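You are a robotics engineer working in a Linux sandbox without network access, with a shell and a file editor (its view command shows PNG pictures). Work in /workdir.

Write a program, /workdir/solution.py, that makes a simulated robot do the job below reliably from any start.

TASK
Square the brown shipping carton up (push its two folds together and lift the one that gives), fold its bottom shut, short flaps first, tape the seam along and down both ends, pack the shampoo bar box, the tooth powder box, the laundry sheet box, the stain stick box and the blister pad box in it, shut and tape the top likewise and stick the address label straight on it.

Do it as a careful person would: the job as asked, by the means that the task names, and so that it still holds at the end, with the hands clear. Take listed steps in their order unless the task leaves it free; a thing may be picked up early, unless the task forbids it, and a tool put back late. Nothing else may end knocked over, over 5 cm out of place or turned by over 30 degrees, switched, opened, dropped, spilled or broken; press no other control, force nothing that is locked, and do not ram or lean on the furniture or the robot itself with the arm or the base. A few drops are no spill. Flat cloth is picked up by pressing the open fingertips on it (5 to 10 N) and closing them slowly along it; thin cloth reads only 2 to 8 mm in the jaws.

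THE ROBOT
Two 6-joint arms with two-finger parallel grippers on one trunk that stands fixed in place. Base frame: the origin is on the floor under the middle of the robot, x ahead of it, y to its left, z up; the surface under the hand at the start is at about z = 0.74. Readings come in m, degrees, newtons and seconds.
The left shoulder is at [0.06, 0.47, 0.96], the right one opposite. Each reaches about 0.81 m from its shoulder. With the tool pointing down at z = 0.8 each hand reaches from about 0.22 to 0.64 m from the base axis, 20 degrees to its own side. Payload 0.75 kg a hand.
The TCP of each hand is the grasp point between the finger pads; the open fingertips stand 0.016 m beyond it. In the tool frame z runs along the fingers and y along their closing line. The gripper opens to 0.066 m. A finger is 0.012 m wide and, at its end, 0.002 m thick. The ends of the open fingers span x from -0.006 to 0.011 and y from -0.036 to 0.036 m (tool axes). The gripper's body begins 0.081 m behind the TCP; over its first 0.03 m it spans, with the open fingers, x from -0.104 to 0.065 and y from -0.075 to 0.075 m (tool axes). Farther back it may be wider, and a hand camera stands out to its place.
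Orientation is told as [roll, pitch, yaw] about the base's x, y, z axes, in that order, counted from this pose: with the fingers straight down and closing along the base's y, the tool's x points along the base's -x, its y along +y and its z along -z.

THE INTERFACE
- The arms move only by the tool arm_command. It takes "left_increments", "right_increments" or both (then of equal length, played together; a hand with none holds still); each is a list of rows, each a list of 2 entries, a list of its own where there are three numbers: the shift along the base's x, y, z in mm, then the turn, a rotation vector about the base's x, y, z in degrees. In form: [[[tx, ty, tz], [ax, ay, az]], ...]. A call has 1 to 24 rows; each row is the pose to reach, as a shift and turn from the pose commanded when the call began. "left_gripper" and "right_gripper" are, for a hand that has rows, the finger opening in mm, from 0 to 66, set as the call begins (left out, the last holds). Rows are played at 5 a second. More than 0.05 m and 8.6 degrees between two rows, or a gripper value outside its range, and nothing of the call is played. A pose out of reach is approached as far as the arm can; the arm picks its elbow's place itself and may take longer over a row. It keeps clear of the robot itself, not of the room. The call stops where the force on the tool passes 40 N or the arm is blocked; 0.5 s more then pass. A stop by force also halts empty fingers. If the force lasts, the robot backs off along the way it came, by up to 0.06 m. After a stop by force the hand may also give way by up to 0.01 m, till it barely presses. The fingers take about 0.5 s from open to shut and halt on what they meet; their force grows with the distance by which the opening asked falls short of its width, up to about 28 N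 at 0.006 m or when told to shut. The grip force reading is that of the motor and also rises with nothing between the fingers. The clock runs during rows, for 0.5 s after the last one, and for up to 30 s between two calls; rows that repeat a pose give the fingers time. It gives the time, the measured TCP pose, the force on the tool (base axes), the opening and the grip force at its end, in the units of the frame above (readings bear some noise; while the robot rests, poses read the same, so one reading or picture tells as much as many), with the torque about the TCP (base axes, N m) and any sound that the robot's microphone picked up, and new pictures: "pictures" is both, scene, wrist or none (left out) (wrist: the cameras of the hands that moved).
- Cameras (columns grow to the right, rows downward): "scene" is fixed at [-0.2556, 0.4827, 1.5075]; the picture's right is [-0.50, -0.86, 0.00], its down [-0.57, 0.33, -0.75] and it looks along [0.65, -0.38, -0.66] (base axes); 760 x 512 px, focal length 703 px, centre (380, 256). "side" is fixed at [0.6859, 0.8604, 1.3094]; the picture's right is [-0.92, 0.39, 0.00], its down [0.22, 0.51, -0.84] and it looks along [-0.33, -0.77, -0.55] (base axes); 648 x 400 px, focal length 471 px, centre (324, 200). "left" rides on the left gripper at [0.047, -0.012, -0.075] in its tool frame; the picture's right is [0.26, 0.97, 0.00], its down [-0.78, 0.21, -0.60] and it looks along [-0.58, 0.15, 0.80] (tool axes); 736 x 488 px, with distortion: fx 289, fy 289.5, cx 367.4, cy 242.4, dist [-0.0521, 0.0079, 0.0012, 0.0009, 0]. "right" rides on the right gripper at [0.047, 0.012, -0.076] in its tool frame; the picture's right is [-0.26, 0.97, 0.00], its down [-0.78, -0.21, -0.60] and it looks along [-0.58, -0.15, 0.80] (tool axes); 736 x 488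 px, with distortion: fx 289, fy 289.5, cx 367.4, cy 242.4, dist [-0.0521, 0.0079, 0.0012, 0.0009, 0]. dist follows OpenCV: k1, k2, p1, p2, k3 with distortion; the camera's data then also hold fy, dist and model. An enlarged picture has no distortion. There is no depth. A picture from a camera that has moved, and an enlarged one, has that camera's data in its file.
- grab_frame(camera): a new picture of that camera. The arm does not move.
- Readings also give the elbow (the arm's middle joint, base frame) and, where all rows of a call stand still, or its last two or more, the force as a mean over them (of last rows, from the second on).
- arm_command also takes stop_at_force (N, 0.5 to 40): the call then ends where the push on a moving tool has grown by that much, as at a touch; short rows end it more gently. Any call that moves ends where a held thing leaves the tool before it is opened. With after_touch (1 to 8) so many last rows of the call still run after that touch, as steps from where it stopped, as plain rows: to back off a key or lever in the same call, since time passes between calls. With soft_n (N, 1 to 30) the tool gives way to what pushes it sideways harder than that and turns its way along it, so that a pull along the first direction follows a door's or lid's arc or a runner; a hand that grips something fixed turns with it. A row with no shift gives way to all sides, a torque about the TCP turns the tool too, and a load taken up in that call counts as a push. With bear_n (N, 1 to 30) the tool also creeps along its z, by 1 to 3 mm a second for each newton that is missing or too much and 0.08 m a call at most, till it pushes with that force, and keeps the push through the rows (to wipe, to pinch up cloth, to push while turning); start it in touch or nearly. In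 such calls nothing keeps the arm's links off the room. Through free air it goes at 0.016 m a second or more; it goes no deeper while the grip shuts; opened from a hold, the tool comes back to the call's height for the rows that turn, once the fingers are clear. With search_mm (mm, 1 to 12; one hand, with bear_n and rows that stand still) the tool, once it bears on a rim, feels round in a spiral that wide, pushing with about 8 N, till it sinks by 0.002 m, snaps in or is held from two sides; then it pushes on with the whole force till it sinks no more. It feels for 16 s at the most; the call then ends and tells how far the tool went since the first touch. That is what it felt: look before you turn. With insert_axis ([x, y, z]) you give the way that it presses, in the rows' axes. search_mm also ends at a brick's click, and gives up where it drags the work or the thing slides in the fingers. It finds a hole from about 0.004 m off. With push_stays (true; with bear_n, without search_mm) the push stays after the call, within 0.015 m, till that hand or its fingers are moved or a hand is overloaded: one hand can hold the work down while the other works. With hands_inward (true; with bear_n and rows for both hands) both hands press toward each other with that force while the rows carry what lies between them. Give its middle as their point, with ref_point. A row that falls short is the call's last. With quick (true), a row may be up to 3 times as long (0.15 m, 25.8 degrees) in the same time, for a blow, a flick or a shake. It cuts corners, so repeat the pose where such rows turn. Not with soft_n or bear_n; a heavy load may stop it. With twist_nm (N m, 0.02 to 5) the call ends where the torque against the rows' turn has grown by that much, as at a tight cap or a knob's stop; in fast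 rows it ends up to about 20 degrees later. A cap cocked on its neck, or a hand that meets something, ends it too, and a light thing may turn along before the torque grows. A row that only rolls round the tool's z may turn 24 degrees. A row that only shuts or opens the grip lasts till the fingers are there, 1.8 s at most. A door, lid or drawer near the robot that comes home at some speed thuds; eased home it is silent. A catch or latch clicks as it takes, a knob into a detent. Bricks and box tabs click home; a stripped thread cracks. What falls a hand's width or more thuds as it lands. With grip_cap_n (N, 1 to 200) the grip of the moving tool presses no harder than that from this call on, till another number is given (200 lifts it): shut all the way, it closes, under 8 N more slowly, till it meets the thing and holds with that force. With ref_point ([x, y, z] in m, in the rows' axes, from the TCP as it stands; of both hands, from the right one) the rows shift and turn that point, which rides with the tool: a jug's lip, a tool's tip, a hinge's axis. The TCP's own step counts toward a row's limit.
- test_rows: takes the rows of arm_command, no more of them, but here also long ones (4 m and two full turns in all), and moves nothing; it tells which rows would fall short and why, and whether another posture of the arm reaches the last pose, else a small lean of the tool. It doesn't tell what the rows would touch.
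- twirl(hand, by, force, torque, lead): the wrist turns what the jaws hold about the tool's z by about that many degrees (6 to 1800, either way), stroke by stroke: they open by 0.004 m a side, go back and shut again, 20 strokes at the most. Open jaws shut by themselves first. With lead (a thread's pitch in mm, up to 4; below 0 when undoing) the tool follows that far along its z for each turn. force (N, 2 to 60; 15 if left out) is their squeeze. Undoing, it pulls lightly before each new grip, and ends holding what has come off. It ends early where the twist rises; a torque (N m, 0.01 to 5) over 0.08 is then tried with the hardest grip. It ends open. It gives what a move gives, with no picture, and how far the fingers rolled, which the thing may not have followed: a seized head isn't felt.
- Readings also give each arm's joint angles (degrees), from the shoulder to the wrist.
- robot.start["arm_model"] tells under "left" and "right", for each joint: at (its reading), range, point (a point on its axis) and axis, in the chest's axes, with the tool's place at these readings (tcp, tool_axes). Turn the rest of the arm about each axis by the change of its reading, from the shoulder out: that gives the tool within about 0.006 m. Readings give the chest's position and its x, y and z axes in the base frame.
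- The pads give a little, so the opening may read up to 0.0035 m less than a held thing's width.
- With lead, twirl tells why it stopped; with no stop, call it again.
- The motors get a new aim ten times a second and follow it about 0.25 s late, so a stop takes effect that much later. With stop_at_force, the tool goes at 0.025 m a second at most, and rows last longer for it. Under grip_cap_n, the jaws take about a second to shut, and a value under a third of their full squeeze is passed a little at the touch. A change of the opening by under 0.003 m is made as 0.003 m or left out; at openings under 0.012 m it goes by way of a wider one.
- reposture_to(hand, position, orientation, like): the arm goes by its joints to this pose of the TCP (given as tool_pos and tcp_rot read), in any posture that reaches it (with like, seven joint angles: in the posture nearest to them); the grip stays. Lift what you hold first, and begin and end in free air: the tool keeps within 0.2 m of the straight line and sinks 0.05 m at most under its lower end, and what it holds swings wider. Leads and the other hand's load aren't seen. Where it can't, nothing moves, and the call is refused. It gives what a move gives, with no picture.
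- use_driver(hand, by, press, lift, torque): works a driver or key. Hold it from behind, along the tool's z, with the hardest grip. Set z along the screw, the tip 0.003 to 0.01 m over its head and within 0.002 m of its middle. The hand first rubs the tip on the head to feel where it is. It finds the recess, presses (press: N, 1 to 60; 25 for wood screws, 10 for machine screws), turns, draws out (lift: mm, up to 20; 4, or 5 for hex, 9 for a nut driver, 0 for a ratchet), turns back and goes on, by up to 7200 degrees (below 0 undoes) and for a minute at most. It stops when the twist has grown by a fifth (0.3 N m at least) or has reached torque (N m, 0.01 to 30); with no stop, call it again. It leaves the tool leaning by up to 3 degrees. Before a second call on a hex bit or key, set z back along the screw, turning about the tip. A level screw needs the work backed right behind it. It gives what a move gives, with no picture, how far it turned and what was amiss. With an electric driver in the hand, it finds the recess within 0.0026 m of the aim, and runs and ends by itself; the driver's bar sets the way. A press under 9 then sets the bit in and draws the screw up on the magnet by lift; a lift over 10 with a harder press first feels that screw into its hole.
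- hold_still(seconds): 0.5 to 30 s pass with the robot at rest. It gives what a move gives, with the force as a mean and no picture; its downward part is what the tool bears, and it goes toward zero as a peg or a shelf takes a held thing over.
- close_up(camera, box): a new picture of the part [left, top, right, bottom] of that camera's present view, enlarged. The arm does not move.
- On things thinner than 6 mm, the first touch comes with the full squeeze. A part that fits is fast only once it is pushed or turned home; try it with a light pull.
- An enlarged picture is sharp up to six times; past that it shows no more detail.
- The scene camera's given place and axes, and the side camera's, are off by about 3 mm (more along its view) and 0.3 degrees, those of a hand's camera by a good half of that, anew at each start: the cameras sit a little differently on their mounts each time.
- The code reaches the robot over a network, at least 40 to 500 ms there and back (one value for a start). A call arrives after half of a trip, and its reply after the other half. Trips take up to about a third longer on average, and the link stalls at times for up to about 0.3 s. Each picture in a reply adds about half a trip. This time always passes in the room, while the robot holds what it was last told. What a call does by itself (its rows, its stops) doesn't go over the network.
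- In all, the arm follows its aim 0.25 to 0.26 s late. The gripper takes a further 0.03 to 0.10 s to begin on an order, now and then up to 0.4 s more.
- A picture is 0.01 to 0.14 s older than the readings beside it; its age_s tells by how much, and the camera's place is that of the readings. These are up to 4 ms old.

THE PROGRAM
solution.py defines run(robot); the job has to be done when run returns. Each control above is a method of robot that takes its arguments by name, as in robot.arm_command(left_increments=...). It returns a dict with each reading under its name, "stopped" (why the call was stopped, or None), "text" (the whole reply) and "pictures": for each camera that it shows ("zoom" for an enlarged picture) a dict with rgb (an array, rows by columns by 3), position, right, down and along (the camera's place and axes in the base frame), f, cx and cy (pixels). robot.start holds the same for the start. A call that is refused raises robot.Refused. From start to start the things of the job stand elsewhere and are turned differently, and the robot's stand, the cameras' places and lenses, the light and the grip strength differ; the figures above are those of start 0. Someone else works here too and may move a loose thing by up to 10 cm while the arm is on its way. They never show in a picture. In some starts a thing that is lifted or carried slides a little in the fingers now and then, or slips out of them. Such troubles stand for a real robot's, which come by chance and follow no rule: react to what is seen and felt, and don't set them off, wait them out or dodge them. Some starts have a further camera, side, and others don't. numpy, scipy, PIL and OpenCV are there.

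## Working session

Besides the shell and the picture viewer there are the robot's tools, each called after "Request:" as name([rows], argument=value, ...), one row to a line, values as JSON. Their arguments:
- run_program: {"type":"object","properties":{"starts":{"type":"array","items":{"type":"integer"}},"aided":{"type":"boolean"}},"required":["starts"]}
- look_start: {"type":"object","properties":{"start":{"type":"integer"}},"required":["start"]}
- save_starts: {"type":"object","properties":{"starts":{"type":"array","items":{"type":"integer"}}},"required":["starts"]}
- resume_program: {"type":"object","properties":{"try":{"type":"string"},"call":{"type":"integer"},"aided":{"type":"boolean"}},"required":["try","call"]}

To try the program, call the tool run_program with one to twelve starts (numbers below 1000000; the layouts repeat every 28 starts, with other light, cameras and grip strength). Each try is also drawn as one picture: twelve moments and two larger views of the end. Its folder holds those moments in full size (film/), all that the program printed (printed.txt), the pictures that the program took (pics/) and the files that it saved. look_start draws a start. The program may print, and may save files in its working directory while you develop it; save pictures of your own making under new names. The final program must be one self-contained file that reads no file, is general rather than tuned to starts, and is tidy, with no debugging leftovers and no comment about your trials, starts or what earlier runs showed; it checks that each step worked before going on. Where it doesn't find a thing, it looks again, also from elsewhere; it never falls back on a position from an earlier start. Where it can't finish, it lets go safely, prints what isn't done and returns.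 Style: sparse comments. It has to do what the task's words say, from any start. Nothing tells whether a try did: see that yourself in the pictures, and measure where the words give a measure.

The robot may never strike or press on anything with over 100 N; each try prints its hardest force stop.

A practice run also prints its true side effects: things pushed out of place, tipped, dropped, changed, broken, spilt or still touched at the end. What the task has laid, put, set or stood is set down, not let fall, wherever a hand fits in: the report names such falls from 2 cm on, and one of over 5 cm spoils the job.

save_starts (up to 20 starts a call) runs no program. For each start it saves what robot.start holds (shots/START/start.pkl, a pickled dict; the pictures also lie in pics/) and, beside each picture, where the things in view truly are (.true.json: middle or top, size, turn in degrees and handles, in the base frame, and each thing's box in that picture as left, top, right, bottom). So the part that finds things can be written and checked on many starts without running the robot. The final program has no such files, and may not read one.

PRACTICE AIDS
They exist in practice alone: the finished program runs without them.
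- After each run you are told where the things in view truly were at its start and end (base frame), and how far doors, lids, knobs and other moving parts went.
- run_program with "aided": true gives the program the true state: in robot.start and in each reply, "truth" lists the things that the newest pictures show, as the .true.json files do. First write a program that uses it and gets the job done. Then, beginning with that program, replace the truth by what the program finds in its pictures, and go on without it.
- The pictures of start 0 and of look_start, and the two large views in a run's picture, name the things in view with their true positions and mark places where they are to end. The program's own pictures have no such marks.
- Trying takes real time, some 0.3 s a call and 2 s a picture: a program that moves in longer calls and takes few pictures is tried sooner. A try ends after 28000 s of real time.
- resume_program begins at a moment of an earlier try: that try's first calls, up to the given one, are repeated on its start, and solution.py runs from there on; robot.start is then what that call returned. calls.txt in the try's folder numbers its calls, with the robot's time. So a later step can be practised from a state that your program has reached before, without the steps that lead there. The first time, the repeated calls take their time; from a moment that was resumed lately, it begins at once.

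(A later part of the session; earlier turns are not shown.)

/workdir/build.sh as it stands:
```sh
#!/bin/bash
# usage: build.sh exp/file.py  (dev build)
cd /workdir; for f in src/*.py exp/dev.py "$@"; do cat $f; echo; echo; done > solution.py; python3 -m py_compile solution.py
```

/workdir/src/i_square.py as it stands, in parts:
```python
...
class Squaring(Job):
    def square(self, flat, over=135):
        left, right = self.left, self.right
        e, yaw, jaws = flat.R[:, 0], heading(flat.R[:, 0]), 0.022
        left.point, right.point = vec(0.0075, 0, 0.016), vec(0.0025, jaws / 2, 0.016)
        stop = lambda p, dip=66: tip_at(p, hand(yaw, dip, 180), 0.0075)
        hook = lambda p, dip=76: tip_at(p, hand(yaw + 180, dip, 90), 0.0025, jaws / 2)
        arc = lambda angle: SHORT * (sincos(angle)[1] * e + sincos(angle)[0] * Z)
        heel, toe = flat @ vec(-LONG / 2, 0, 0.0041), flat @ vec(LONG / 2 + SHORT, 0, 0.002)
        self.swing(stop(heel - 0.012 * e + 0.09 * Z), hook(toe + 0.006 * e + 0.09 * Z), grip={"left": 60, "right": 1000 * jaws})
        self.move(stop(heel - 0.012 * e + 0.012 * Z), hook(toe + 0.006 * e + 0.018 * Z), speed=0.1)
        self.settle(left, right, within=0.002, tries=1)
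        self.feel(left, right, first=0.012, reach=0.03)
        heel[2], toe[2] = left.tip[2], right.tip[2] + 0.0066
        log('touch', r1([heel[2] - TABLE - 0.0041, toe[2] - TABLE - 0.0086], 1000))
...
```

```bash
cd /workdir; cat src/a_base.py src/b_arm.py src/c_cam.py src/d_robot.py
```

```text
import numpy as np
import cv2
from scipy.optimize import least_squares, minimize
from scipy.spatial.transform import Rotation

X, Y, Z = np.eye(3)
TOOL0 = np.diag([-1.0, 1.0, -1.0])
HANDS = ("left", "right")


def vec(*a):
    return np.array(a, float)


def unit(v):
    v = np.asarray(v, float)
    return v / (np.linalg.norm(v) + 1e-12)


def norm(v):
    return float(np.linalg.norm(v))


def rot(axis, degrees):
    return from_rotvec(unit(axis) * degrees)


def rotvec(R):
    return Rotation.from_matrix(R).as_rotvec(degrees=True)


def from_rotvec(v):
    return cv2.Rodrigues(np.radians(np.array(v, float)))[0]


def wrap(a, period=360.0):
    return (a + period / 2) % period - period / 2


def heading(v):
    return float(np.degrees(np.arctan2(v[1], v[0])))


def toward(azimuth, dip=0.0):
    a, d = np.radians([azimuth, dip])
    return vec(np.cos(a) * np.cos(d), np.sin(a) * np.cos(d), -np.sin(d))


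class Pose:
    def __init__(self, p, R=None):
        self.p = np.array(p, float)
        self.R = np.eye(3) if R is None else np.array(R, float)

    def __matmul__(self, o):
        if isinstance(o, Pose):
            return Pose(self.p + self.R @ o.p, self.R @ o.R)
        return np.asarray(o, float) @ self.R.T + self.p

    def inv(self):
        return Pose(-self.R.T @ self.p, self.R.T)

    def moved(self, d):
        return Pose(self.p + d, self.R)

    def turned(self, axis, degrees, about=None):
        R = rot(axis, degrees)
        c = self.p if about is None else np.asarray(about, float)
        return Pose(c + R @ (self.p - c), R @ self.R)

    def blend(self, o, s):
        return Pose(self.p + s * (o.p - self.p), from_rotvec(s * rotvec(o.R @ self.R.T)) @ self.R)

    def gap(self, o):
        return norm(o.p - self.p), norm(rotvec(o.R @ self.R.T))


def aim(fingers, closing):
    """Tool axes with z along `fingers` and y as near to `closing` as can be."""
    z = unit(fingers)
    y = unit(np.asarray(closing, float) - z * np.dot(closing, z))
    return np.column_stack([np.cross(y, z), y, z])


def from_rpy(rpy):
    return Rotation.from_euler("xyz", rpy, degrees=True).as_matrix() @ TOOL0


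def to_rpy(R):
    return Rotation.from_matrix(R @ TOOL0).as_euler("xyz", degrees=True)
class Chain:
    """One arm's kinematics, taken from the robot's own description."""

    def __init__(self, model, chest):
        keep = [0, 1, 3, 4, 5, 6]
        self.at = np.array(model["at"])[keep]
        self.range = np.array(model["range"])[keep]
        self.point = np.array(model["point"])[keep] + chest
        self.axis = np.array([unit(a) for a in np.array(model["axis"])[keep]])
        self.tool = Pose(np.array(model["tcp"]) + chest, Rotation.from_matrix(np.array(model["tool_axes"]).T).as_matrix())
        self.shoulder, elbow, wrist = self.point[1], self.point[2], self.point[4]
        self.upper, self.fore, self.hand = norm(elbow - self.shoulder), norm(wrist - elbow), norm(self.tool.p - wrist)
        self.side = self.axis[0][2]
        self.crank = np.degrees(np.arccos((elbow - self.shoulder)[2] / self.upper))
        self.crank *= np.sign(np.dot(elbow - self.shoulder, toward(self.side * self.at[0])))
        self.crank -= self.at[1]

    def solve(self, pose, near=None):
        """Joint angles for a tool pose and their margin to the limits (degrees; below 0: out of reach)."""
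        w = pose.p - self.hand * pose.R[:, 2] - self.shoulder
        azimuth, d = heading(w), norm(w)
        c = (d * d - self.upper ** 2 - self.fore ** 2) / (2 * self.upper * self.fore)
        bend = np.degrees(np.arccos(np.clip(c, -1, 1)))
        lean = np.degrees(np.arctan2(np.hypot(w[0], w[1]), w[2]))
        lean -= np.degrees(np.arctan2(self.fore * np.sin(np.radians(bend)), self.upper + self.fore * np.cos(np.radians(bend))))
        local = (rot(Z, azimuth) @ rot(Y, lean + bend)).T @ pose.R
        b = np.degrees(np.arccos(np.clip(local[2, 2], -1, 1)))
        a = heading(local[:, 2])
        best = None
        for roll, pitch in ((a, b), (wrap(a + 180), -b)):
            spin = heading(((rot(Z, roll) @ rot(Y, pitch)).T @ local)[:, 0])
            q = vec(self.side * azimuth, lean - self.crank, bend + self.crank, self.side * roll, pitch, self.side * spin)
            if near is not None:
                q[[3, 5]] = near[[3, 5]] + wrap(q[[3, 5]] - near[[3, 5]])
            cost = abs(q[3]) if near is None else np.abs(q - near)[3:].sum()
            if best is None or cost < best[0]:
                best = cost, q
        q = best[1]
        margin = min((q - self.range[:, 0]).min(), (self.range[:, 1] - q).min(), (self.upper + self.fore - d) * 1000)
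        return q, margin

    def links(self, q):
        """A point and the axis of each joint, and the tool pose."""
        p, R, points, axes = vec(0, 0, 0), np.eye(3), [], []
        for k in range(6):
            points.append(p + R @ self.point[k])
            axes.append(R @ self.axis[k])
            R = R @ rot(self.axis[k], q[k] - self.at[k])
            p = points[k] - R @ self.point[k]
        return np.array(points), np.array(axes), Pose(p, R) @ self.tool

    def forward(self, q):
        return self.links(q)[2]

    def jacobian(self, q):
        points, axes, tool = self.links(q)
        return np.vstack([np.cross(axes, tool.p - points).T, axes.T])

    def torques(self, q, loads=()):
        """Joint torques of the arm's own weight and of loads (force, place in the tool frame)."""
        points, axes, tool = self.links(q)
        forces = [(1, -7.8 * Z, (points[1] + points[2]) / 2), (2, -8.8 * Z, (points[2] + points[4]) / 2), (5, -7.8 * Z, tool @ vec(0, 0, -0.1))]
        forces += [(5, f, tool @ p) for f, p in loads]
        return sum((np.cross(p - points, f) * axes).sum(1) * (np.arange(6) <= last) for last, f, p in forces)


class Arm:
    """Turns true tool poses into commands that make up for sag, joint friction and encoder offsets."""

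    FRICTION = vec(0.15, 0.22, 0.33, 0.22, 0.18, 0.14)
    LOADED_FRICTION = vec(0, 0.08, 0.02, 0, 0, 0)
    SAG = vec(0.85, 0.15, 0.14, 0.62, 0.35, 1.0)
    FLEX = vec(0, 0.03, 0.1, 0.5, 0.1, 0)

    def __init__(self, name, start):
        self.name = name
        self.chain = Chain(start["arm_model"][name], np.array(start["chest position"], float))
        self.offset, self.drift, self.bias, self.way = np.zeros((4, 6))
        self.lens = Pose(vec(0, 0, 0))
        self.load, self.push, self.point = [], vec(0, 0, 0), vec(0, 0, 0.016)
        self.read(start)
        self.let_be()
        self.sent = self.chain.forward(self.q - self.SAG * self.strain(self.q))

    def read(self, reply):
        self.told = Pose(reply[self.name + "_tool_pos"], from_rpy(reply[self.name + "_tcp_rot"]))
        self.q = self.chain.solve(self.told, np.delete(reply[self.name + "_joint angles"], 2))[0]
        self.width = reply[self.name + "_gripper_width"]

    def strain(self, q):
        return self.chain.torques(q, self.load + [(-self.push, self.point)])

    def true_joints(self, q):
        return q + self.offset + self.FLEX * self.strain(q)

    @property
    def pose(self):
        return self.chain.forward(self.true_joints(self.q))

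    def let_be(self):
        """Take the place where the tool stands as its goal."""
        self.goal, self.aim = self.pose, self.q.copy()

    def command(self, pose):
        q = self.chain.solve(pose, self.aim + self.offset)[0] - self.offset
        weight = self.strain(q)
        q -= self.FLEX * weight
        step = q - self.aim
        self.way = np.clip(self.way + step / 0.04, -1, 1)
        self.bias *= np.exp(-np.abs(step).max() / 40)
        self.goal, self.aim = pose, q
        band = self.FRICTION + self.LOADED_FRICTION * np.abs(weight)
        return self.chain.forward(q - self.SAG * weight + band * self.way - self.drift - self.bias)

    def learn(self):
        """Put what the free arm is off by down to the model."""
        off = np.clip(self.q - self.aim, -1, 1)
        self.drift, self.bias = np.clip(self.drift + 0.35 * off, -1, 1), np.clip(self.bias + 0.65 * off, -1, 1)
        self.aim = self.q.copy()

    @property
    def tip(self):
        return self.pose @ self.point

    @property
    def lag(self):
        return self.goal.p - self.pose.p
class View:
    """A picture with its camera."""

    def __init__(self, picture):
        self.rgb = np.asarray(picture["rgb"])
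        self.pose = Pose(picture["position"], np.column_stack([picture[k] for k in ("right", "down", "along")]))
        self.pose.R = Rotation.from_matrix(self.pose.R).as_matrix()
        self.f = vec(picture["f"], picture.get("fy", picture["f"]))
        self.c = vec(picture["cx"], picture["cy"])
        self.dist = np.array(picture.get("dist", np.zeros(5)), float)
        self.size = vec(self.rgb.shape[1], self.rgb.shape[0])
        self.arm = None

    def project(self, points, pose=None):
        pose = pose or self.pose
        p = (np.asarray(points, float) - pose.p) @ pose.R
        depth = np.maximum(p[..., 2], 1e-3)
        x, y = np.clip(p[..., 0] / depth, -2.2, 2.2), np.clip(p[..., 1] / depth, -2.2, 2.2)
        k1, k2, p1, p2, k3 = self.dist
        r = x * x + y * y
        g = 1 + r * (k1 + r * (k2 + r * k3))
        u = x * g + 2 * p1 * x * y + p2 * (r + 2 * x * x)
        v = y * g + 2 * p2 * x * y + p1 * (r + 2 * y * y)
        return np.stack([u, v], -1) * self.f + self.c

    def rays(self, pixels):
        K = np.array([[self.f[0], 0, self.c[0]], [0, self.f[1], self.c[1]], [0, 0, 1]])
        n = cv2.undistortPoints(np.array(pixels, float).reshape(-1, 1, 2), K, self.dist)[:, 0]
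        return np.column_stack([n, np.ones(len(n))]) @ self.pose.R.T

    def on_level(self, pixels, z):
        d = self.rays(pixels)
        return self.pose.p + d * ((z - self.pose.p[2]) / d[:, 2])[:, None]

    def sample(self, image, pixels, outside=0):
        px = np.asarray(pixels, np.float32)
        flat = px.reshape(-1, px.shape[-2], 2)
        got = cv2.remap(image, flat[..., 0], flat[..., 1], cv2.INTER_LINEAR, borderMode=cv2.BORDER_CONSTANT, borderValue=outside)
        return got.reshape(px.shape[:-1] + image.shape[2:])
class Trouble(Exception):
    """A step did not work."""


class Machine:
    """Both arms and the cameras."""

    def __init__(self, robot):
        self.robot = robot
        self.left, self.right = (Arm(name, robot.start) for name in HANDS)
        self.arms = {"left": self.left, "right": self.right}
        self.fixed = {name: View(p) for name, p in robot.start["pictures"].items() if name in ("scene", "side")}
        self.stopped = None

    def take(self, reply):
        for arm in self.arms.values():
            arm.read(reply)
        self.stopped = reply.get("stopped")
        return reply

    def move(self, left=None, right=None, speed=0.15, turn=32.0, grip=None, push=None, rest=0, ease=True, **options):
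        """Take the hands along their poses, leg by leg in step (m/s, degrees/s). By hand: grip in mm, push in N at the end."""
        grip = dict(grip or {})
        push = {name: (self.arms[name].push, np.zeros(3) + force) for name, force in (push or {}).items()}
        paths = {name: [] for name in [*grip, *push]}
        paths.update({name: [p] if isinstance(p, Pose) else list(p) for name, p in zip(HANDS, (left, right)) if p is not None})
        legs = max(1, *map(len, paths.values()))
        for name, path in paths.items():
            path.insert(0, self.arms[name].goal)
            path += [path[-1]] * (legs + 1 - len(path))
        gaps = np.array([[path[k].gap(path[k + 1]) for k in range(legs)] for path in paths.values()])
        marks = np.r_[0, np.cumsum((gaps / (0.2 * vec(speed, turn))).max((0, 2)) + 1e-6)]
        marks *= max([1] + [norm(b - a) / 3 / marks[-1] for a, b in push.values()])
        tail = min(0.25 * marks[-1], 0.3) if ease and marks[-1] > 0.5 else 0
        times = np.linspace(0, marks[-1] - tail, int(np.ceil(marks[-1] - tail - 1e-3)) + 1)[1:].tolist()
        times += [marks[-1]] * (rest + (tail > 0 or not times))
        places = np.interp(times, marks, np.arange(legs + 1))
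        for first in range(0, len(places), 24):
            call = dict(options)
            for name, path in paths.items():
                arm, rows = self.arms[name], []
                for s in places[first:first + 24]:
                    k = min(int(s), legs - 1)
                    if name in push:
                        arm.push = push[name][0] + (push[name][1] - push[name][0]) * np.interp(s, np.arange(legs + 1), marks) / marks[-1]
                    pose = arm.command(path[k].blend(path[k + 1], s - k))
                    rows.append([(1000 * (pose.p - arm.sent.p)).tolist(), rotvec(pose.R @ arm.sent.R.T).tolist()])
                arm.sent = pose
                call[name + "_increments"] = rows
                if name in grip:
                    call[name + "_gripper"] = float(grip.pop(name))
            self.take(self.robot.arm_command(**call))
            if self.stopped:
                for name in paths:
                    arm = self.arms[name]
                    arm.push = vec(0, 0, 0)
                    arm.let_be()
                    arm.sent = arm.told
                return False
        return True

    def settle(self, *arms, within=0.0008, tries=2):
        """Bring free hands exactly to their goals."""
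        for _ in range(tries):
            off = [arm for arm in arms if norm(arm.lag) > within]
            if not off:
                break
            for arm in off:
                arm.learn()
            self.move(**{arm.name: arm.goal for arm in off})

    def feel(self, *arms, way=-Z, first=0.006, reach=0.02, step=0.003):
        """Step the hands on until each is held up. Gives how far each got, or None where it met nothing."""
        start = {arm: arm.goal for arm in arms}
        got = dict.fromkeys(arms)
        for far in np.arange(first, reach + step / 2, step):
            free = [arm for arm in arms if got[arm] is None]
            if free:
                whole = self.move(**{arm.name: start[arm].moved(far * way) for arm in free}, speed=0.025)
                for arm in free:
                    gone = (arm.tip - start[arm] @ arm.point) @ way
                    if far - gone > 0.0028 or not whole:
                        got[arm] = gone
        return [got[arm] for arm in arms]

    def swing(self, left=None, right=None, **options):
        """Go through free air by the joints. A goal is a pose or joint angles."""
        paths = {}
        for name, goal in zip(HANDS, (left, right)):
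            if goal is not None:
                arm = self.arms[name]
                here = arm.chain.solve(arm.goal, arm.aim + arm.offset)[0]
                there = arm.chain.solve(goal)[0] if isinstance(goal, Pose) else goal
                paths[name] = [arm.chain.forward(here + s * (there - here)) for s in np.linspace(0, 1, 25)[1:]]
        return self.move(**paths, **{"speed": 0.2, **options})

    def reposture(self, arm, pose, joints=None):
        q = (arm.chain.solve(pose)[0] if joints is None else joints) - arm.offset
        q -= (arm.SAG + arm.FLEX) * arm.strain(q)
        sent = arm.chain.forward(q)
        self.take(self.robot.reposture_to(hand=arm.name, position=sent.p.tolist(), orientation=to_rpy(sent.R).tolist(), like=np.insert(q, 2, 0).tolist()))
        arm.sent = sent
        arm.let_be()

    def hand_view(self, arm):
        view = View(self.robot.grab_frame(camera=arm.name)["pictures"][arm.name])
        view.arm, view.q, view.mount = arm, arm.q.copy(), arm.told.inv() @ view.pose
        view.pose = arm.pose @ view.mount @ arm.lens
        return view
```

```bash
cd /workdir; cat src/e_fit.py src/f_carton.py src/g_calib.py src/h_job.py exp/dev.py exp/e10.py
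```

```text
def refine(residuals, x, spread, scale, rounds=3):
    """Robust Gauss-Newton fit of x, held near 0 by its spread."""
    x = np.array(x, float)
    for _ in range(rounds):
        r = residuals(x)
        J = np.column_stack([(residuals(x + 0.01 * d) - r) / 0.01 for d in np.eye(len(x))])
        step = np.zeros(len(x))
        for _ in range(5):
            w = 1 / (1 + ((r + J @ step) / scale) ** 2) / scale ** 2
            H = J.T @ (J * w[:, None]) + np.diag(spread ** -2.0)
            step = -np.linalg.solve(H, J.T @ (w * r) + x / spread ** 2)
        x += step
    return x, np.sqrt(np.diag(np.linalg.inv(H)))


def tones(view):
    """Per pixel: log of red over blue, of red over green, and of the brightness."""
    if not hasattr(view, "tones"):
        f = np.log(cv2.GaussianBlur(view.rgb.astype(np.float32), (0, 0), 0.6) + 6)
        view.tones = np.dstack([f[..., 0] - f[..., 2], f[..., 0] - f[..., 1], f.mean(2)])
    return view.tones


def find_edges(view, camera, points, along, outward, reach, face):
    """Look across each model edge for where the colour `face` ends. Gives which were found, the pixels and normals."""
    px = view.project(points, camera)
    t = view.project(points + 1e-3 * along, camera) - px
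    t /= np.linalg.norm(t, axis=1)[:, None] + 1e-9
    n = np.column_stack([t[:, 1], -t[:, 0]])
    n *= np.sign(((view.project(points + 1e-3 * outward, camera) - px) * n).sum(1))[:, None]
    s = np.arange(-reach - 3, reach + 3.1, 0.5)
    line = px[:, None] + s[None, :, None] * n[:, None]
    profile = np.mean([view.sample(tones(view), line + k * t[:, None]) for k in (-1, 0, 1)], 0)
    f = np.dstack([profile[..., 0], np.exp(profile[..., 2] - face[2])])
    inside = (np.abs(profile[:, :-6] - face) < (0.15, 0.07, 0.5)).all(2)
    step = np.linalg.norm(f[:, 6:] - f[:, :-6], axis=2) * inside * np.exp(-0.5 * (s[3:-3] / reach) ** 2)
    k, rows = step.argmax(1), np.arange(len(px))
    fine = np.linalg.norm(f[:, 4:-2] - f[:, 2:-4], axis=2)
    w = np.maximum(fine - 0.3 * fine[rows, k][:, None], 0) * (np.abs(np.arange(step.shape[1]) - k[:, None]) <= 3)
    found = px + ((w * s[3:-3]).sum(1) / (w.sum(1) + 1e-9))[:, None] * n
    good = (step[rows, k] > 0.2) & (view.sample(tones(view), (found + 7 * n)[None])[0, :, 2] > face[2] - 0.9)
    return np.nonzero(good)[0], found[good], n[good]
TABLE = 0.74
LONG, SHORT, CARD = 0.24, 0.17, 0.0035
HALF_LONG, HALF_SHORT, FLAP = 0.051, 0.047, 0.086
HALF = 0.1366
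def flat_outline(slots):
    """Points on the rim of the flat carton's upper face, with the rim's direction and its outward side."""
    left, slot, right, gap = -LONG / 2, SHORT - LONG / 2, SHORT + LONG / 2, 0.0025
    at = lambda u, w: vec(u, w, 0.0068 + 0.0059 * min((u - left) / SHORT, 1))
    sides = [(at(left, -0.045), at(left, 0.045), -X, 5), (at(right, -0.045), at(right, 0.045), X, 5)]
    for s in (1, -1):
        near, short, long = s * 0.055, s * 0.1338, s * 0.1366
        sides += [(at(left + gap, short), at(slot - gap, short), s * Y, 8), (at(slot + gap, long), at(right - gap, long), s * Y, 14),
                  (at(left + gap, near), at(left + gap, short), -X, 5), (at(right - gap, near), at(right - gap, long), X, 5)]
        if slots:
            sides += [(at(slot - gap, near), at(slot - gap, short), X, 4), (at(slot + gap, near), at(slot + gap, long), -X, 4)]
    rows = [(p, unit(b - a), out) for a, b, out, n in sides for p in np.linspace(a, b, n + 2)[1:-1]]
    return [np.array(column) for column in zip(*rows)]


def calibrate(views, flat):
    """Fit the joints' zero errors, the hand cameras' mounts and the flat carton's pose to pictures of the carton."""
    arms = sorted({v.arm for v in views if v.arm}, key=lambda arm: arm.name)
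    spread = np.r_[8, 8, 1.5, [1.2, 0.7, 0.5, 3.5, 1.2, 3.5, 1.2, 1.2, 1.2, 0.2, 0.2, 0.2] * len(arms), [2, 2, 3, 0.2, 0.2, 0.2] * sum(not v.arm for v in views)]
    shift = lambda y: Pose(y[:3] / 1000, from_rotvec(y[3:6]))
    carton = lambda x: flat @ Pose(vec(x[0], x[1], 0) / 1000, rot(Z, x[2]))
    bent = [v.q + v.arm.FLEX * v.arm.chain.torques(v.q) if v.arm else None for v in views]

    def cameras(x):
        rest = iter(x[3 + 12 * len(arms):].reshape(-1, 6))
        for v, q in zip(views, bent):
            if v.arm:
                y = x[3 + 12 * arms.index(v.arm):]
                yield v.arm.chain.forward(q + y[:6]) @ v.mount @ shift(y[6:12])
            else:
                yield v.pose @ shift(next(rest))

    x = np.zeros(len(spread))
    for reach in (45, 30, 18, 10, 5, 3):
        points, along, outward = flat_outline(reach <= 5)
        place, seen = carton(x), []
        for v, camera in zip(views, cameras(x)):
            inner = v.sample(tones(v), v.project(place @ (0.6 * points + 0.4 * points.mean(0)), camera)[None])[0]
            face = np.median(inner[inner[:, 2] > np.percentile(inner[:, 2], 85) - 0.5], 0)
            seen.append(find_edges(v, camera, place @ points, along @ place.R.T, outward @ place.R.T, reach, face))

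        def residuals(x):
            rim = carton(x) @ points
            return np.concatenate([((v.project(rim[k], camera) - px) * n).sum(1) for v, camera, (k, px, n) in zip(views, cameras(x), seen)])

        x, doubt = refine(residuals, x, spread, max(reach / 4, 0.8), 2)
    for k, arm in enumerate(arms):
        arm.offset, arm.lens = x[3 + 12 * k:][:6], shift(x[3 + 12 * k + 6:])
        arm.let_be()
    return carton(x), np.mean(np.abs(residuals(x)) < 1.5), doubt
class Job(Machine):
    def calibrate(self, flat):
        """Look at the flat carton from several postures to learn where the hands truly are."""
        views, middle = list(self.fixed.values()), flat @ vec(SHORT / 2, 0, 0)
        for x, y, z, roll in ((0.33, 0.14, 0.96, -30), (0.27, 0.32, 0.94, -100), (0.47, 0.28, 0.94, -95), (0.52, 0.38, 0.94, 105)):
            poses = []
            for side in (1, -1):
                p = vec(x, side * y, z)
                d = unit(middle - p)
                poses.append(Pose(p, rot(d, side * roll) @ aim(d, np.cross(Z, d)) @ rot(Y, 17)))
            self.swing(*poses, rest=1)
            for arm in self.arms.values():
                arm.learn()
                views.append(self.hand_view(arm))
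        return calibrate(views, flat)
import json, pickle, time
T0 = time.time()
LOG = open('log.txt', 'w')
def log(*a):
    print(*a, file=LOG, flush=True)
np.set_printoptions(precision=4, suppress=True, linewidth=200)
def r1(v, k=1): return np.round(np.array(v) * k, 1).tolist()
LAYOUTS = {0: [-0.26, 0.48, 1.51], 1: [0.11, 1.27, 2.07], 2: [-0.04, 0.58, 1.73], 3: [0.04, 1.01, 1.65], 4: [0.13, 0.43, 1.66], 5: [0.12, 1.05, 1.7], 6: [0.34, 0.76, 1.49], 7: [-0.44, -0.71, 1.77], 8: [0.35, -0.58, 1.67], 9: [0.5, 0.89, 1.54], 10: [0.86, 1.16, 1.67], 11: [0.75, 0.91, 1.9], 12: [0.16, 0.5, 1.71], 13: [0.32, 0.78, 1.42], 14: [0.24, 0.76, 1.47], 15: [0.21, 0.94, 1.38], 16: [-0.01, 1.51, 1.87], 17: [0.19, 0.57, 1.73], 18: [0.08, -0.73, 1.54], 19: [0.33, -0.48, 1.72], 20: [0.14, 0.85, 1.39], 21: [-0.03, 1.41, 1.94], 22: [0.17, -0.74, 1.52], 23: [-0.56, -0.65, 1.73], 24: [-0.14, -0.66, 1.67], 25: [0.82, -0.57, 1.59], 26: [0.02, 0.6, 1.63], 27: [0.31, 1.0, 1.43]}
def layout(robot):
    p = robot.start['pictures']['scene']['position']
    return min(LAYOUTS, key=lambda k: norm(p - LAYOUTS[k]))
CAL = {12: ([1.2, -3.0, 0.0], -0.1, [[-0.6, -0.5, -0.2, 2.9, -1.1, -0.7], [1.3, 0.6, -0.1, -2.7, -0.6, 4.5]]), 15: ([-10.7, 8.2, 0.0], 0.7, [[-0.2, -0.5, 0.3, -2.6, 3.0, -1.8], [0.6, -0.9, 0.3, 1.3, -1.1, 0.7]]), 23: ([-2.0, -0.9, 0.0], -0.5, [[0.1, -0.3, -0.1, 0.8, -0.3, -2.1], [1.5, -0.7, 0.2, -4.6, 0.0, 1.8]]), 9: ([-3.6, -2.6, 0.0], -0.5, [[-0.6, -0.9, 0.4, 3.3, -0.3, 0.8], [1.4, -0.6, 0.3, -4.6, 0.4, -1.4]]), 2: ([1.7, 0.7, 0.0], -0.4, [[-1.0, -0.4, 0.3, 3.1, -1.9, 1.7], [1.5, -0.4, -0.2, -3.4, -0.8, 2.0]]), 22: ([1.8, 2.6, 0.0], -0.3, [[1.1, -0.3, 0.1, -2.8, -1.7, 1.7], [-0.0, -0.5, -0.4, 0.9, -0.8, 5.3]]), 26: ([-2.5, -5.7, 0.0], -0.0, [[-0.2, -0.5, -0.4, 3.2, -0.8, 1.6], [-0.9, -0.9, 0.5,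 1.4, 1.1, -0.3]]), 5: ([-0.6, -1.4, 0.0], -0.4, [[-0.3, -0.4, -0.2, 2.4, -0.8, 1.9], [-2.1, -1.1, 0.3, 5.0, 0.8, 2.2]]), 21: ([-5.8, 4.7, 0.0], 0.4, [[0.6, -0.6, 0.5, -3.5, 0.8, 2.1], [0.2, -1.2, 0.8, 1.0, -1.5, 1.6]])}
class Spy:
    def __init__(s, robot): s.r = robot; s.start = robot.start; s.Refused = robot.Refused; s.n = 0; s.truth = {}; s.last = robot.start; s.rec = []; s.note(robot.start)
    def note(s, r):
        for t in r.get('truth') or []: s.truth[t['name'].replace('brown shipping carton', 'C').strip()] = t
        if 'left_tool_pos' in r: s.last = r
    def __getattr__(s, name):
        def f(**k):
            r = getattr(s.r, name)(**k); s.n += 1; s.note(r)
            s.rec.append((name, k, {a: b for a, b in r.items() if a not in ('pictures', 'text')}))
            return r
        return f
class Dev(Squaring):
    def __init__(s, robot):
        s.mock = getattr(robot, 'mock', False) is True
        super().__init__(Spy(robot)); s.truth = s.robot.truth; s.states = {}; s.keep = {}
    def show(s, tag='', hands=HANDS):
        r = s.robot.last
        out = '[%d] %s t=%.1f rt=%.0f %s' % (s.robot.n, tag, r['t'], time.time() - T0, r.get('stopped') or '')
        for h in hands:
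            a = s.arms[h]; p = a.pose
            out += ' | %s %s d=%s r=%s F=%s w=%.1f q=%s' % (h[0], np.round(p.p * 1000).astype(int).tolist(), r1(-a.lag, 1000), r1(rotvec(p.R @ a.goal.R.T)), np.round(r[h + '_ft_force']).astype(int).tolist(), a.width * 1000, np.round(a.q).astype(int).tolist())
        out += ' # ' + s.state()
        extra = [l for l in r['text'].split('\n') if l and not l.startswith(('left_', 'right_', 'chest', 't:', 'stop', 'truth')) and 'joints allow' not in l]
        if extra: out += ' || ' + ' | '.join(extra)[:200]
        log(out.replace(', ', ' '))
        s.states[s.robot.n] = s.freeze()
    def move(s, left=None, right=None, tag='', **k):
        ok = super().move(left, right, **k)
        s.show(tag, [h for h, p in zip(HANDS, (left, right)) if p is not None or h in (k.get('grip') or {}) or h in (k.get('push') or {})])
        return ok
    def reposture(s, arm, *a, **k):
        super().reposture(arm, *a, **k); s.show('reposture', [arm.name])
    def snap(s, cam='scene', at=None, half=0.25):
        if at is None or cam not in s.fixed: r = s.robot.grab_frame(camera=cam)
        else:
            v = s.fixed[cam]; u, w = v.project(at); hh = v.f[0] * half / norm(v.pose.p - at); hw = hh * v.size[0] / v.size[1]
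            r = s.robot.close_up(camera=cam, box=[int(max(0, u - hw)), int(max(0, w - hh)), int(min(v.size[0], u + hw)), int(min(v.size[1], w + hh))])
        log('[%d] picture' % s.robot.n, cam)
    def state(s):
        T = s.truth
        out = ' '.join('%s=%s' % (''.join(w[0] for w in k.split()[1:]), t['now']) for k, t in sorted(T.items()) if k.startswith('C ') and 'now' in t and k not in ('C back wall', 'C right wall') and abs(t['now']) > 0.45)
        if 'C' in T: t = T['C']; out += ' C=%s/%d/%d' % (np.round(np.array(t['centre']) * 1000).astype(int).tolist(), t['yaw'], t.get('tilt', 0))
        return out
    @property
    def theta(s): return s.truth['C left wall']['now']
    def true_flat(s):
        th = s.truth
        if 'C' in th: t = th['C']; return Pose([*t['centre'][:2], 0.74], rot(Z, t['yaw']))
        t = th['C left wall']; R = rot(Z, heading(t['axis']) + 90); return Pose(vec(*t['centre'][:2], 0.74) + 0.035 * R[:, 0], R)
    def cal(s):
        F0 = s.true_flat()
        if s.mock:
            globals()['calibrate'] = lambda v, f: (f, 1, 0)
        F, ok, doubt = s.calibrate(F0)
        log('cal', r1(F.p - F0.p, 1000), r1(heading(F.R[:, 0]) - heading(F0.R[:, 0])), round(ok, 2), [r1(a.offset) for a in s.arms.values()])
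        return F
    def cached(s, n):
        dp, dy, offs = CAL[n]
        for a, o in zip(s.arms.values(), offs): a.offset = vec(*o); a.let_be()
        s.left.drift[1], s.right.drift[1] = 0.13, 0.38
        s.err = (vec(*dp) / 1000, dy)
        return s.flat()
    def flat(s):
        F = s.true_flat()
        return F.moved(s.err[0]).turned(Z, s.err[1])
    def done(s):
        pickle.dump(s.robot.rec, open('rec.pkl', 'wb')); pickle.dump(s.states, open('states.pkl', 'wb'))
    def freeze(s):
        def plain(v):
            if isinstance(v, Pose): return ('Pose', v.p.tolist(), v.R.tolist())
            if isinstance(v, np.ndarray): return ('arr', v.tolist())
            if isinstance(v, dict): return {k: plain(x) for k, x in v.items()}
            if isinstance(v, (list, tuple)): return [plain(x) for x in v]
            return v.item() if isinstance(v, np.generic) else v
        arms = {h: {k: v for k, v in vars(a).items() if k not in ('chain', 'told', 'q', 'width')} for h, a in s.arms.items()}
        return plain(dict(arms=arms, keep=s.keep, n=s.robot.n, truth=s.truth))
    def thaw(s, state):
        def back(v):
            if isinstance(v, tuple): return Pose(v[1], v[2]) if v[0] == 'Pose' else np.array(v[1])
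            if isinstance(v, dict): return {k: back(x) for k, x in v.items()}
            return [back(x) for x in v] if isinstance(v, list) else v
        state = back(state)
        for h, a in s.arms.items(): vars(a).update(state['arms'][h])
        s.keep, s.robot.n = state['keep'], state['n']
        for k, v in state['truth'].items(): s.truth.setdefault(k, v)
def t_box(d):
    """centre, x along long walls, y front to back wall, z toward the bottom flaps"""
    T=d.truth; c=lambda k: np.array(T[k]['centre'])
    f,b=c('C'),c('C back wall'); z=np.array(T['C left wall']['axis'],float); z=unit(z)
    x=unit(c('C front bottom flap')*0+np.array(T['C front bottom flap']['axis'],float)) if 'C front bottom flap' in T else unit(T['C back bottom flap']['axis'])
    y=np.cross(z,x)
    if y@(b-f)<0: x,y=-x,-y
    return Pose((f+b)/2,aim(z,y))
def seen(d):
    d.robot.grab_frame(camera='scene'); d.robot.grab_frame(camera='side')
    d.robot.arm_command(left_increments=[[[0,0,0],[0,0,0]]],pictures='both') if False else None
def fold_test(d,box):
    yaw=heading(box.R[:,0]); e=box.R[:,0]; y=box.R[:,1]; base=Pose(box.p,rot(Z,yaw))
    def short(phi,r=0.05,out=0.0):
        sin,cos=sincos(phi); dip=np.interp(phi,[0,90,135],[58,68,76])
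        return [tip_at(base@vec(s*(0.12-r*sin+(CARD+out)*cos),0,HALF_SHORT+r*cos+(CARD+out)*sin),hand(yaw+90+90*s,dip,180),np.interp(phi,[0,40,90],[0.0075,0.0075,-0.0025])) for s in(-1,1)]
    up=[a.goal.moved(0.06*Z+s*0.03*e) for a,s in((d.left,-1),(d.right,1))]
    d.move(*up,grip={'left':40,'right':40})
    d.swing(*short(0,out=0.04),turn=45)
    last=0
    for top in(95,115,135):
        d.move(*zip(*[short(p) for p in np.linspace(last,top,9)]),speed=0.07,tag='short %d'%top)
        last=top-70
        d.move(*zip(*[short(p) for p in np.linspace(top,last,6)[1:]]),speed=0.09,tag='back')
    d.snap('scene',box.p,0.25)
    d.move(*[p.moved(0.09*Z) for p in short(last)],grip={'left':0,'right':0})
    def long(phi,r=0.068,out=0.0,dz=0):
        sin,cos=sincos(phi); side={-1:1,1:-1}
        return [tip_at(base@vec(s*0.05,side[s]*(0.085-r*sin+(CARD+out+0.002)*cos),dz+HALF_LONG+r*cos+(CARD+out)*sin),hand(yaw+90+90*s,55,180),-0.0025) for s in(-1,1)]
    d.move(*long(0,out=0.02,dz=0.05)); d.move(*long(0,out=0.02))
    d.move(*zip(*[long(p) for p in np.linspace(0,92,9)]),speed=0.07,tag='long'); d.snap('scene',box.p,0.25)
    d.move(*zip(*[long(p) for p in np.linspace(92,10,9)]),speed=0.09,tag='back'); d.snap('scene',box.p,0.25); d.snap('side',box.p,0.25)
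ROLLER=vec(0.1415,-0.0505,0)
def gun_at(p,s,pitch):
    t=toward(s); R=np.column_stack([-Z,-t,np.cross(Z,t)]); R=rot(np.cross(Z,t),90-pitch)@R
    return Pose(p-R@ROLLER,R)
def taping(d,F,pitches):
    L,Rt=d.left,d.right
    hold=tip_at(F@vec(-0.08,0,0.008),hand(-70,70))
    d.swing(hold.moved(0.1*Z),Pose([0.4,-0.3,1.0],TOOL0)); d.robot.grab_frame(camera='right')
    t=d.truth['red tape gun'] if not d.mock else dict(centre=[0.45,-0.27],yaw=5); G=Pose([*t['centre'][:2],0.769],rot(Z,t['yaw'])).moved(d.err[0])
    grasp=lambda al: Pose([-0.075,-0.019,-0.003],aim(vec(np.cos(np.radians(al)),0,-np.sin(np.radians(al))),Y))
    P=G@grasp(48); g=grasp(32)
    d.reposture(Rt,P.moved(0.13*Z))
    d.move(hold.moved(0.01*Z),P.moved(0.03*Z)); d.settle(Rt,tries=1)
    d.move(hold.moved(-0.004*Z),P,speed=0.05)
    d.move(grip={'right':0},rest=3)
    Rt.load=[(-3.4*Z,g.inv()@vec(0.02,0,0))]
    d.move(right=P.moved(0.2*Z),speed=0.1,tag='lift')
    o=F@vec(0.26,0.04,0); s=140; t=toward(s)
    T=lambda u,h,pitch: gun_at(o+u*t+(0.013+0.012+h)*Z,s,pitch)@g
    def look(): d.snap('scene',o+0.06*t+0.05*Z,0.13); d.snap('side',o+0.06*t+0.05*Z,0.13)
    p=pitches[0]
    d.reposture(Rt,T(0,0.08,p)); d.move(right=T(0,0.02,p)); d.snap('right')
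    d.move(right=T(0,-0.022,p),speed=0.03,rest=3,tag='press'); look()
    d.move(right=T(0.05,-0.022,p),speed=0.04,tag='roll'); look()
    p=pitches[1]
    d.move(right=T(0.09,-0.016,p),speed=0.04,tag='roll'); look()
    d.move(right=T(0.10,0.02,p),speed=0.04,tag='raise'); look(); d.snap('right')
    d.move(right=T(0.11,0.07,p),speed=0.04,tag='raise'); look()
def run(robot):
    d=Dev(robot); n=layout(robot); log(time.strftime('%H:%M:%S'),n)
    try:
        F=d.cached(n)
        if n in(23,2): return taping(d,F,{23:(18,45),2:(40,70)}[n])
        d.square(F,{22:128,5:140,9:134,26:146}[n])
        d.move(right=d.right.goal.moved(0.06*F.R[:,0]),rest=2,tag='squared'); seen(d)
        if d.mock: tube=Pose(F@vec(0.08,0,0.0885),np.column_stack([F.R[:,0],Z,-F.R[:,1]]))
        else:
            if not 60<d.theta<120: return
            tube=t_box(d).moved(d.err[0])
        box=d.stand(tube,vec(0.40,0.02,0)); seen(d)
        if not d.mock: box=t_box(d).moved(d.err[0]); log('box',box.p,box.R.ravel())
        fold_test(d,box)
    finally: d.done()
```

```bash
cd /workdir; sed -i 's|vec(0.0025, jaws / 2, 0.016)|vec(0.0025, -jaws / 2, 0.016)|; s|hand(yaw + 180, dip, 90), 0.0025, jaws / 2)|hand(yaw + 180, dip, 90), 0.0025, -jaws / 2)|' src/i_square.py; grep -n jaws src/i_square.py; cat exp/e9.py | head -40; ./build.sh exp/e10.py; python tools/mock.py 22 5 9 26 23 2 2>&1 | tail -30
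```

```text
2:    """Tool axes for fingers pointing that way. Roll 0: jaws level, camera mount up; 180: mount down."""
18:        e, yaw, jaws = flat.R[:, 0], heading(flat.R[:, 0]), 0.022
19:        left.point, right.point = vec(0.0075, 0, 0.016), vec(0.0025, -jaws / 2, 0.016)
21:        hook = lambda p, dip=76: tip_at(p, hand(yaw + 180, dip, 90), 0.0025, -jaws / 2)
24:        self.swing(stop(heel - 0.012 * e + 0.09 * Z), hook(toe + 0.006 * e + 0.09 * Z), grip={"left": 60, "right": 1000 * jaws})
def tip_at(p,R,x=0.0025,y=0): return Pose(p-R@vec(x,y,0.016),R)
def run(robot):
    log(list(robot.start.keys()), list(robot.start.get('pictures',{})))
    try: log('read', len(open('/workdir/exp/e9.py').read()))
    except Exception as ex: log('no read', ex)
    import os; log(os.getcwd())
    d=Dev(robot); log(time.strftime('%H:%M:%S'))
    try:
        F=d.cached(22); L,Rt=d.left,d.right; e,a=F.R[:,0],F.R[:,1]
        for h,arm in d.arms.items(): arm.sent=Pose(*SENT[h])
        def tool(dirn,dip,closing,xside):
            R=aim(toward(heading(dirn),dip),closing)
            return R if R[:,0]@xside>0 else R@rot(Z,180)
        sy=-np.sign(tool(-e,70,Z,-a)[2,1]); Rt.point=vec(0.0025,sy*0.0325,0.016)
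        F=Pose(F.p+e*((L.pose@vec(0.0075,0,0.016)-F@vec(-0.1195,0,0))@e),F.R)
        left=lambda s,h,dip=66: tip_at(F@vec(-0.12+s,0,h),tool(e,dip,a,e),0.0075)
        right=lambda p,dip=78: tip_at(p,tool(-e,dip,Z,-a),0.0025,sy*0.0325)
        corner=lambda th: F@vec(0.12+0.17*np.cos(np.radians(th)),0,0.0035+0.17*np.sin(np.radians(th))+0.0024)
        def go(t0,t1,f,out=0.0,**k):
            ts=np.linspace(t0,t1,4)[1:]; dg=unit(corner(t1)-F@vec(-0.12,0,0))
            n=vec(0,0,0)
            d.move([left(0,0.0055,np.interp(t,[40,75,90],[66,58,51])) for t in ts],[right(corner(t)+out*e,np.interp(t,[20,75],[78,60])) for t in ts],push={'left':f*dg*vec(1,1,0),'right':-f*dg},speed=0.05,tag='%d'%t1,**k)
        def release(t):
            while t>15:
                go(t,t-12,0); t-=12
                if d.theta>t+7: break
            d.robot.hold_still(seconds=2); d.show('rest',[])
            return t
        L.push=3*e; Rt.push=-3*unit(corner(78)-F@vec(-0.12,0,0))
        go(78,79,2)
        t=release(79)
        go(t,50,2); go(50,78,2); go(78,92,2)
        d.robot.hold_still(seconds=15); d.show('held',[])
        t=release(92)
        d.robot.hold_still(seconds=8); d.show('rest',[]); d.robot.grab_frame(camera='scene')
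    finally: d.done()
start 22 calls 62 t 96
start 5 calls 62 t 97
call 56 row 4 left ['limit 0 q=[ 32.  51.  14.  28.  95. 124.]']
start 9 calls 62 t 97
call 56 row 4 left ['limit 0 q=[ 32.  52.  12.  29.  97. 123.]']
start 26 calls 62 t 98
start 23 calls 27 t 31
start 2 calls 27 t 32
```

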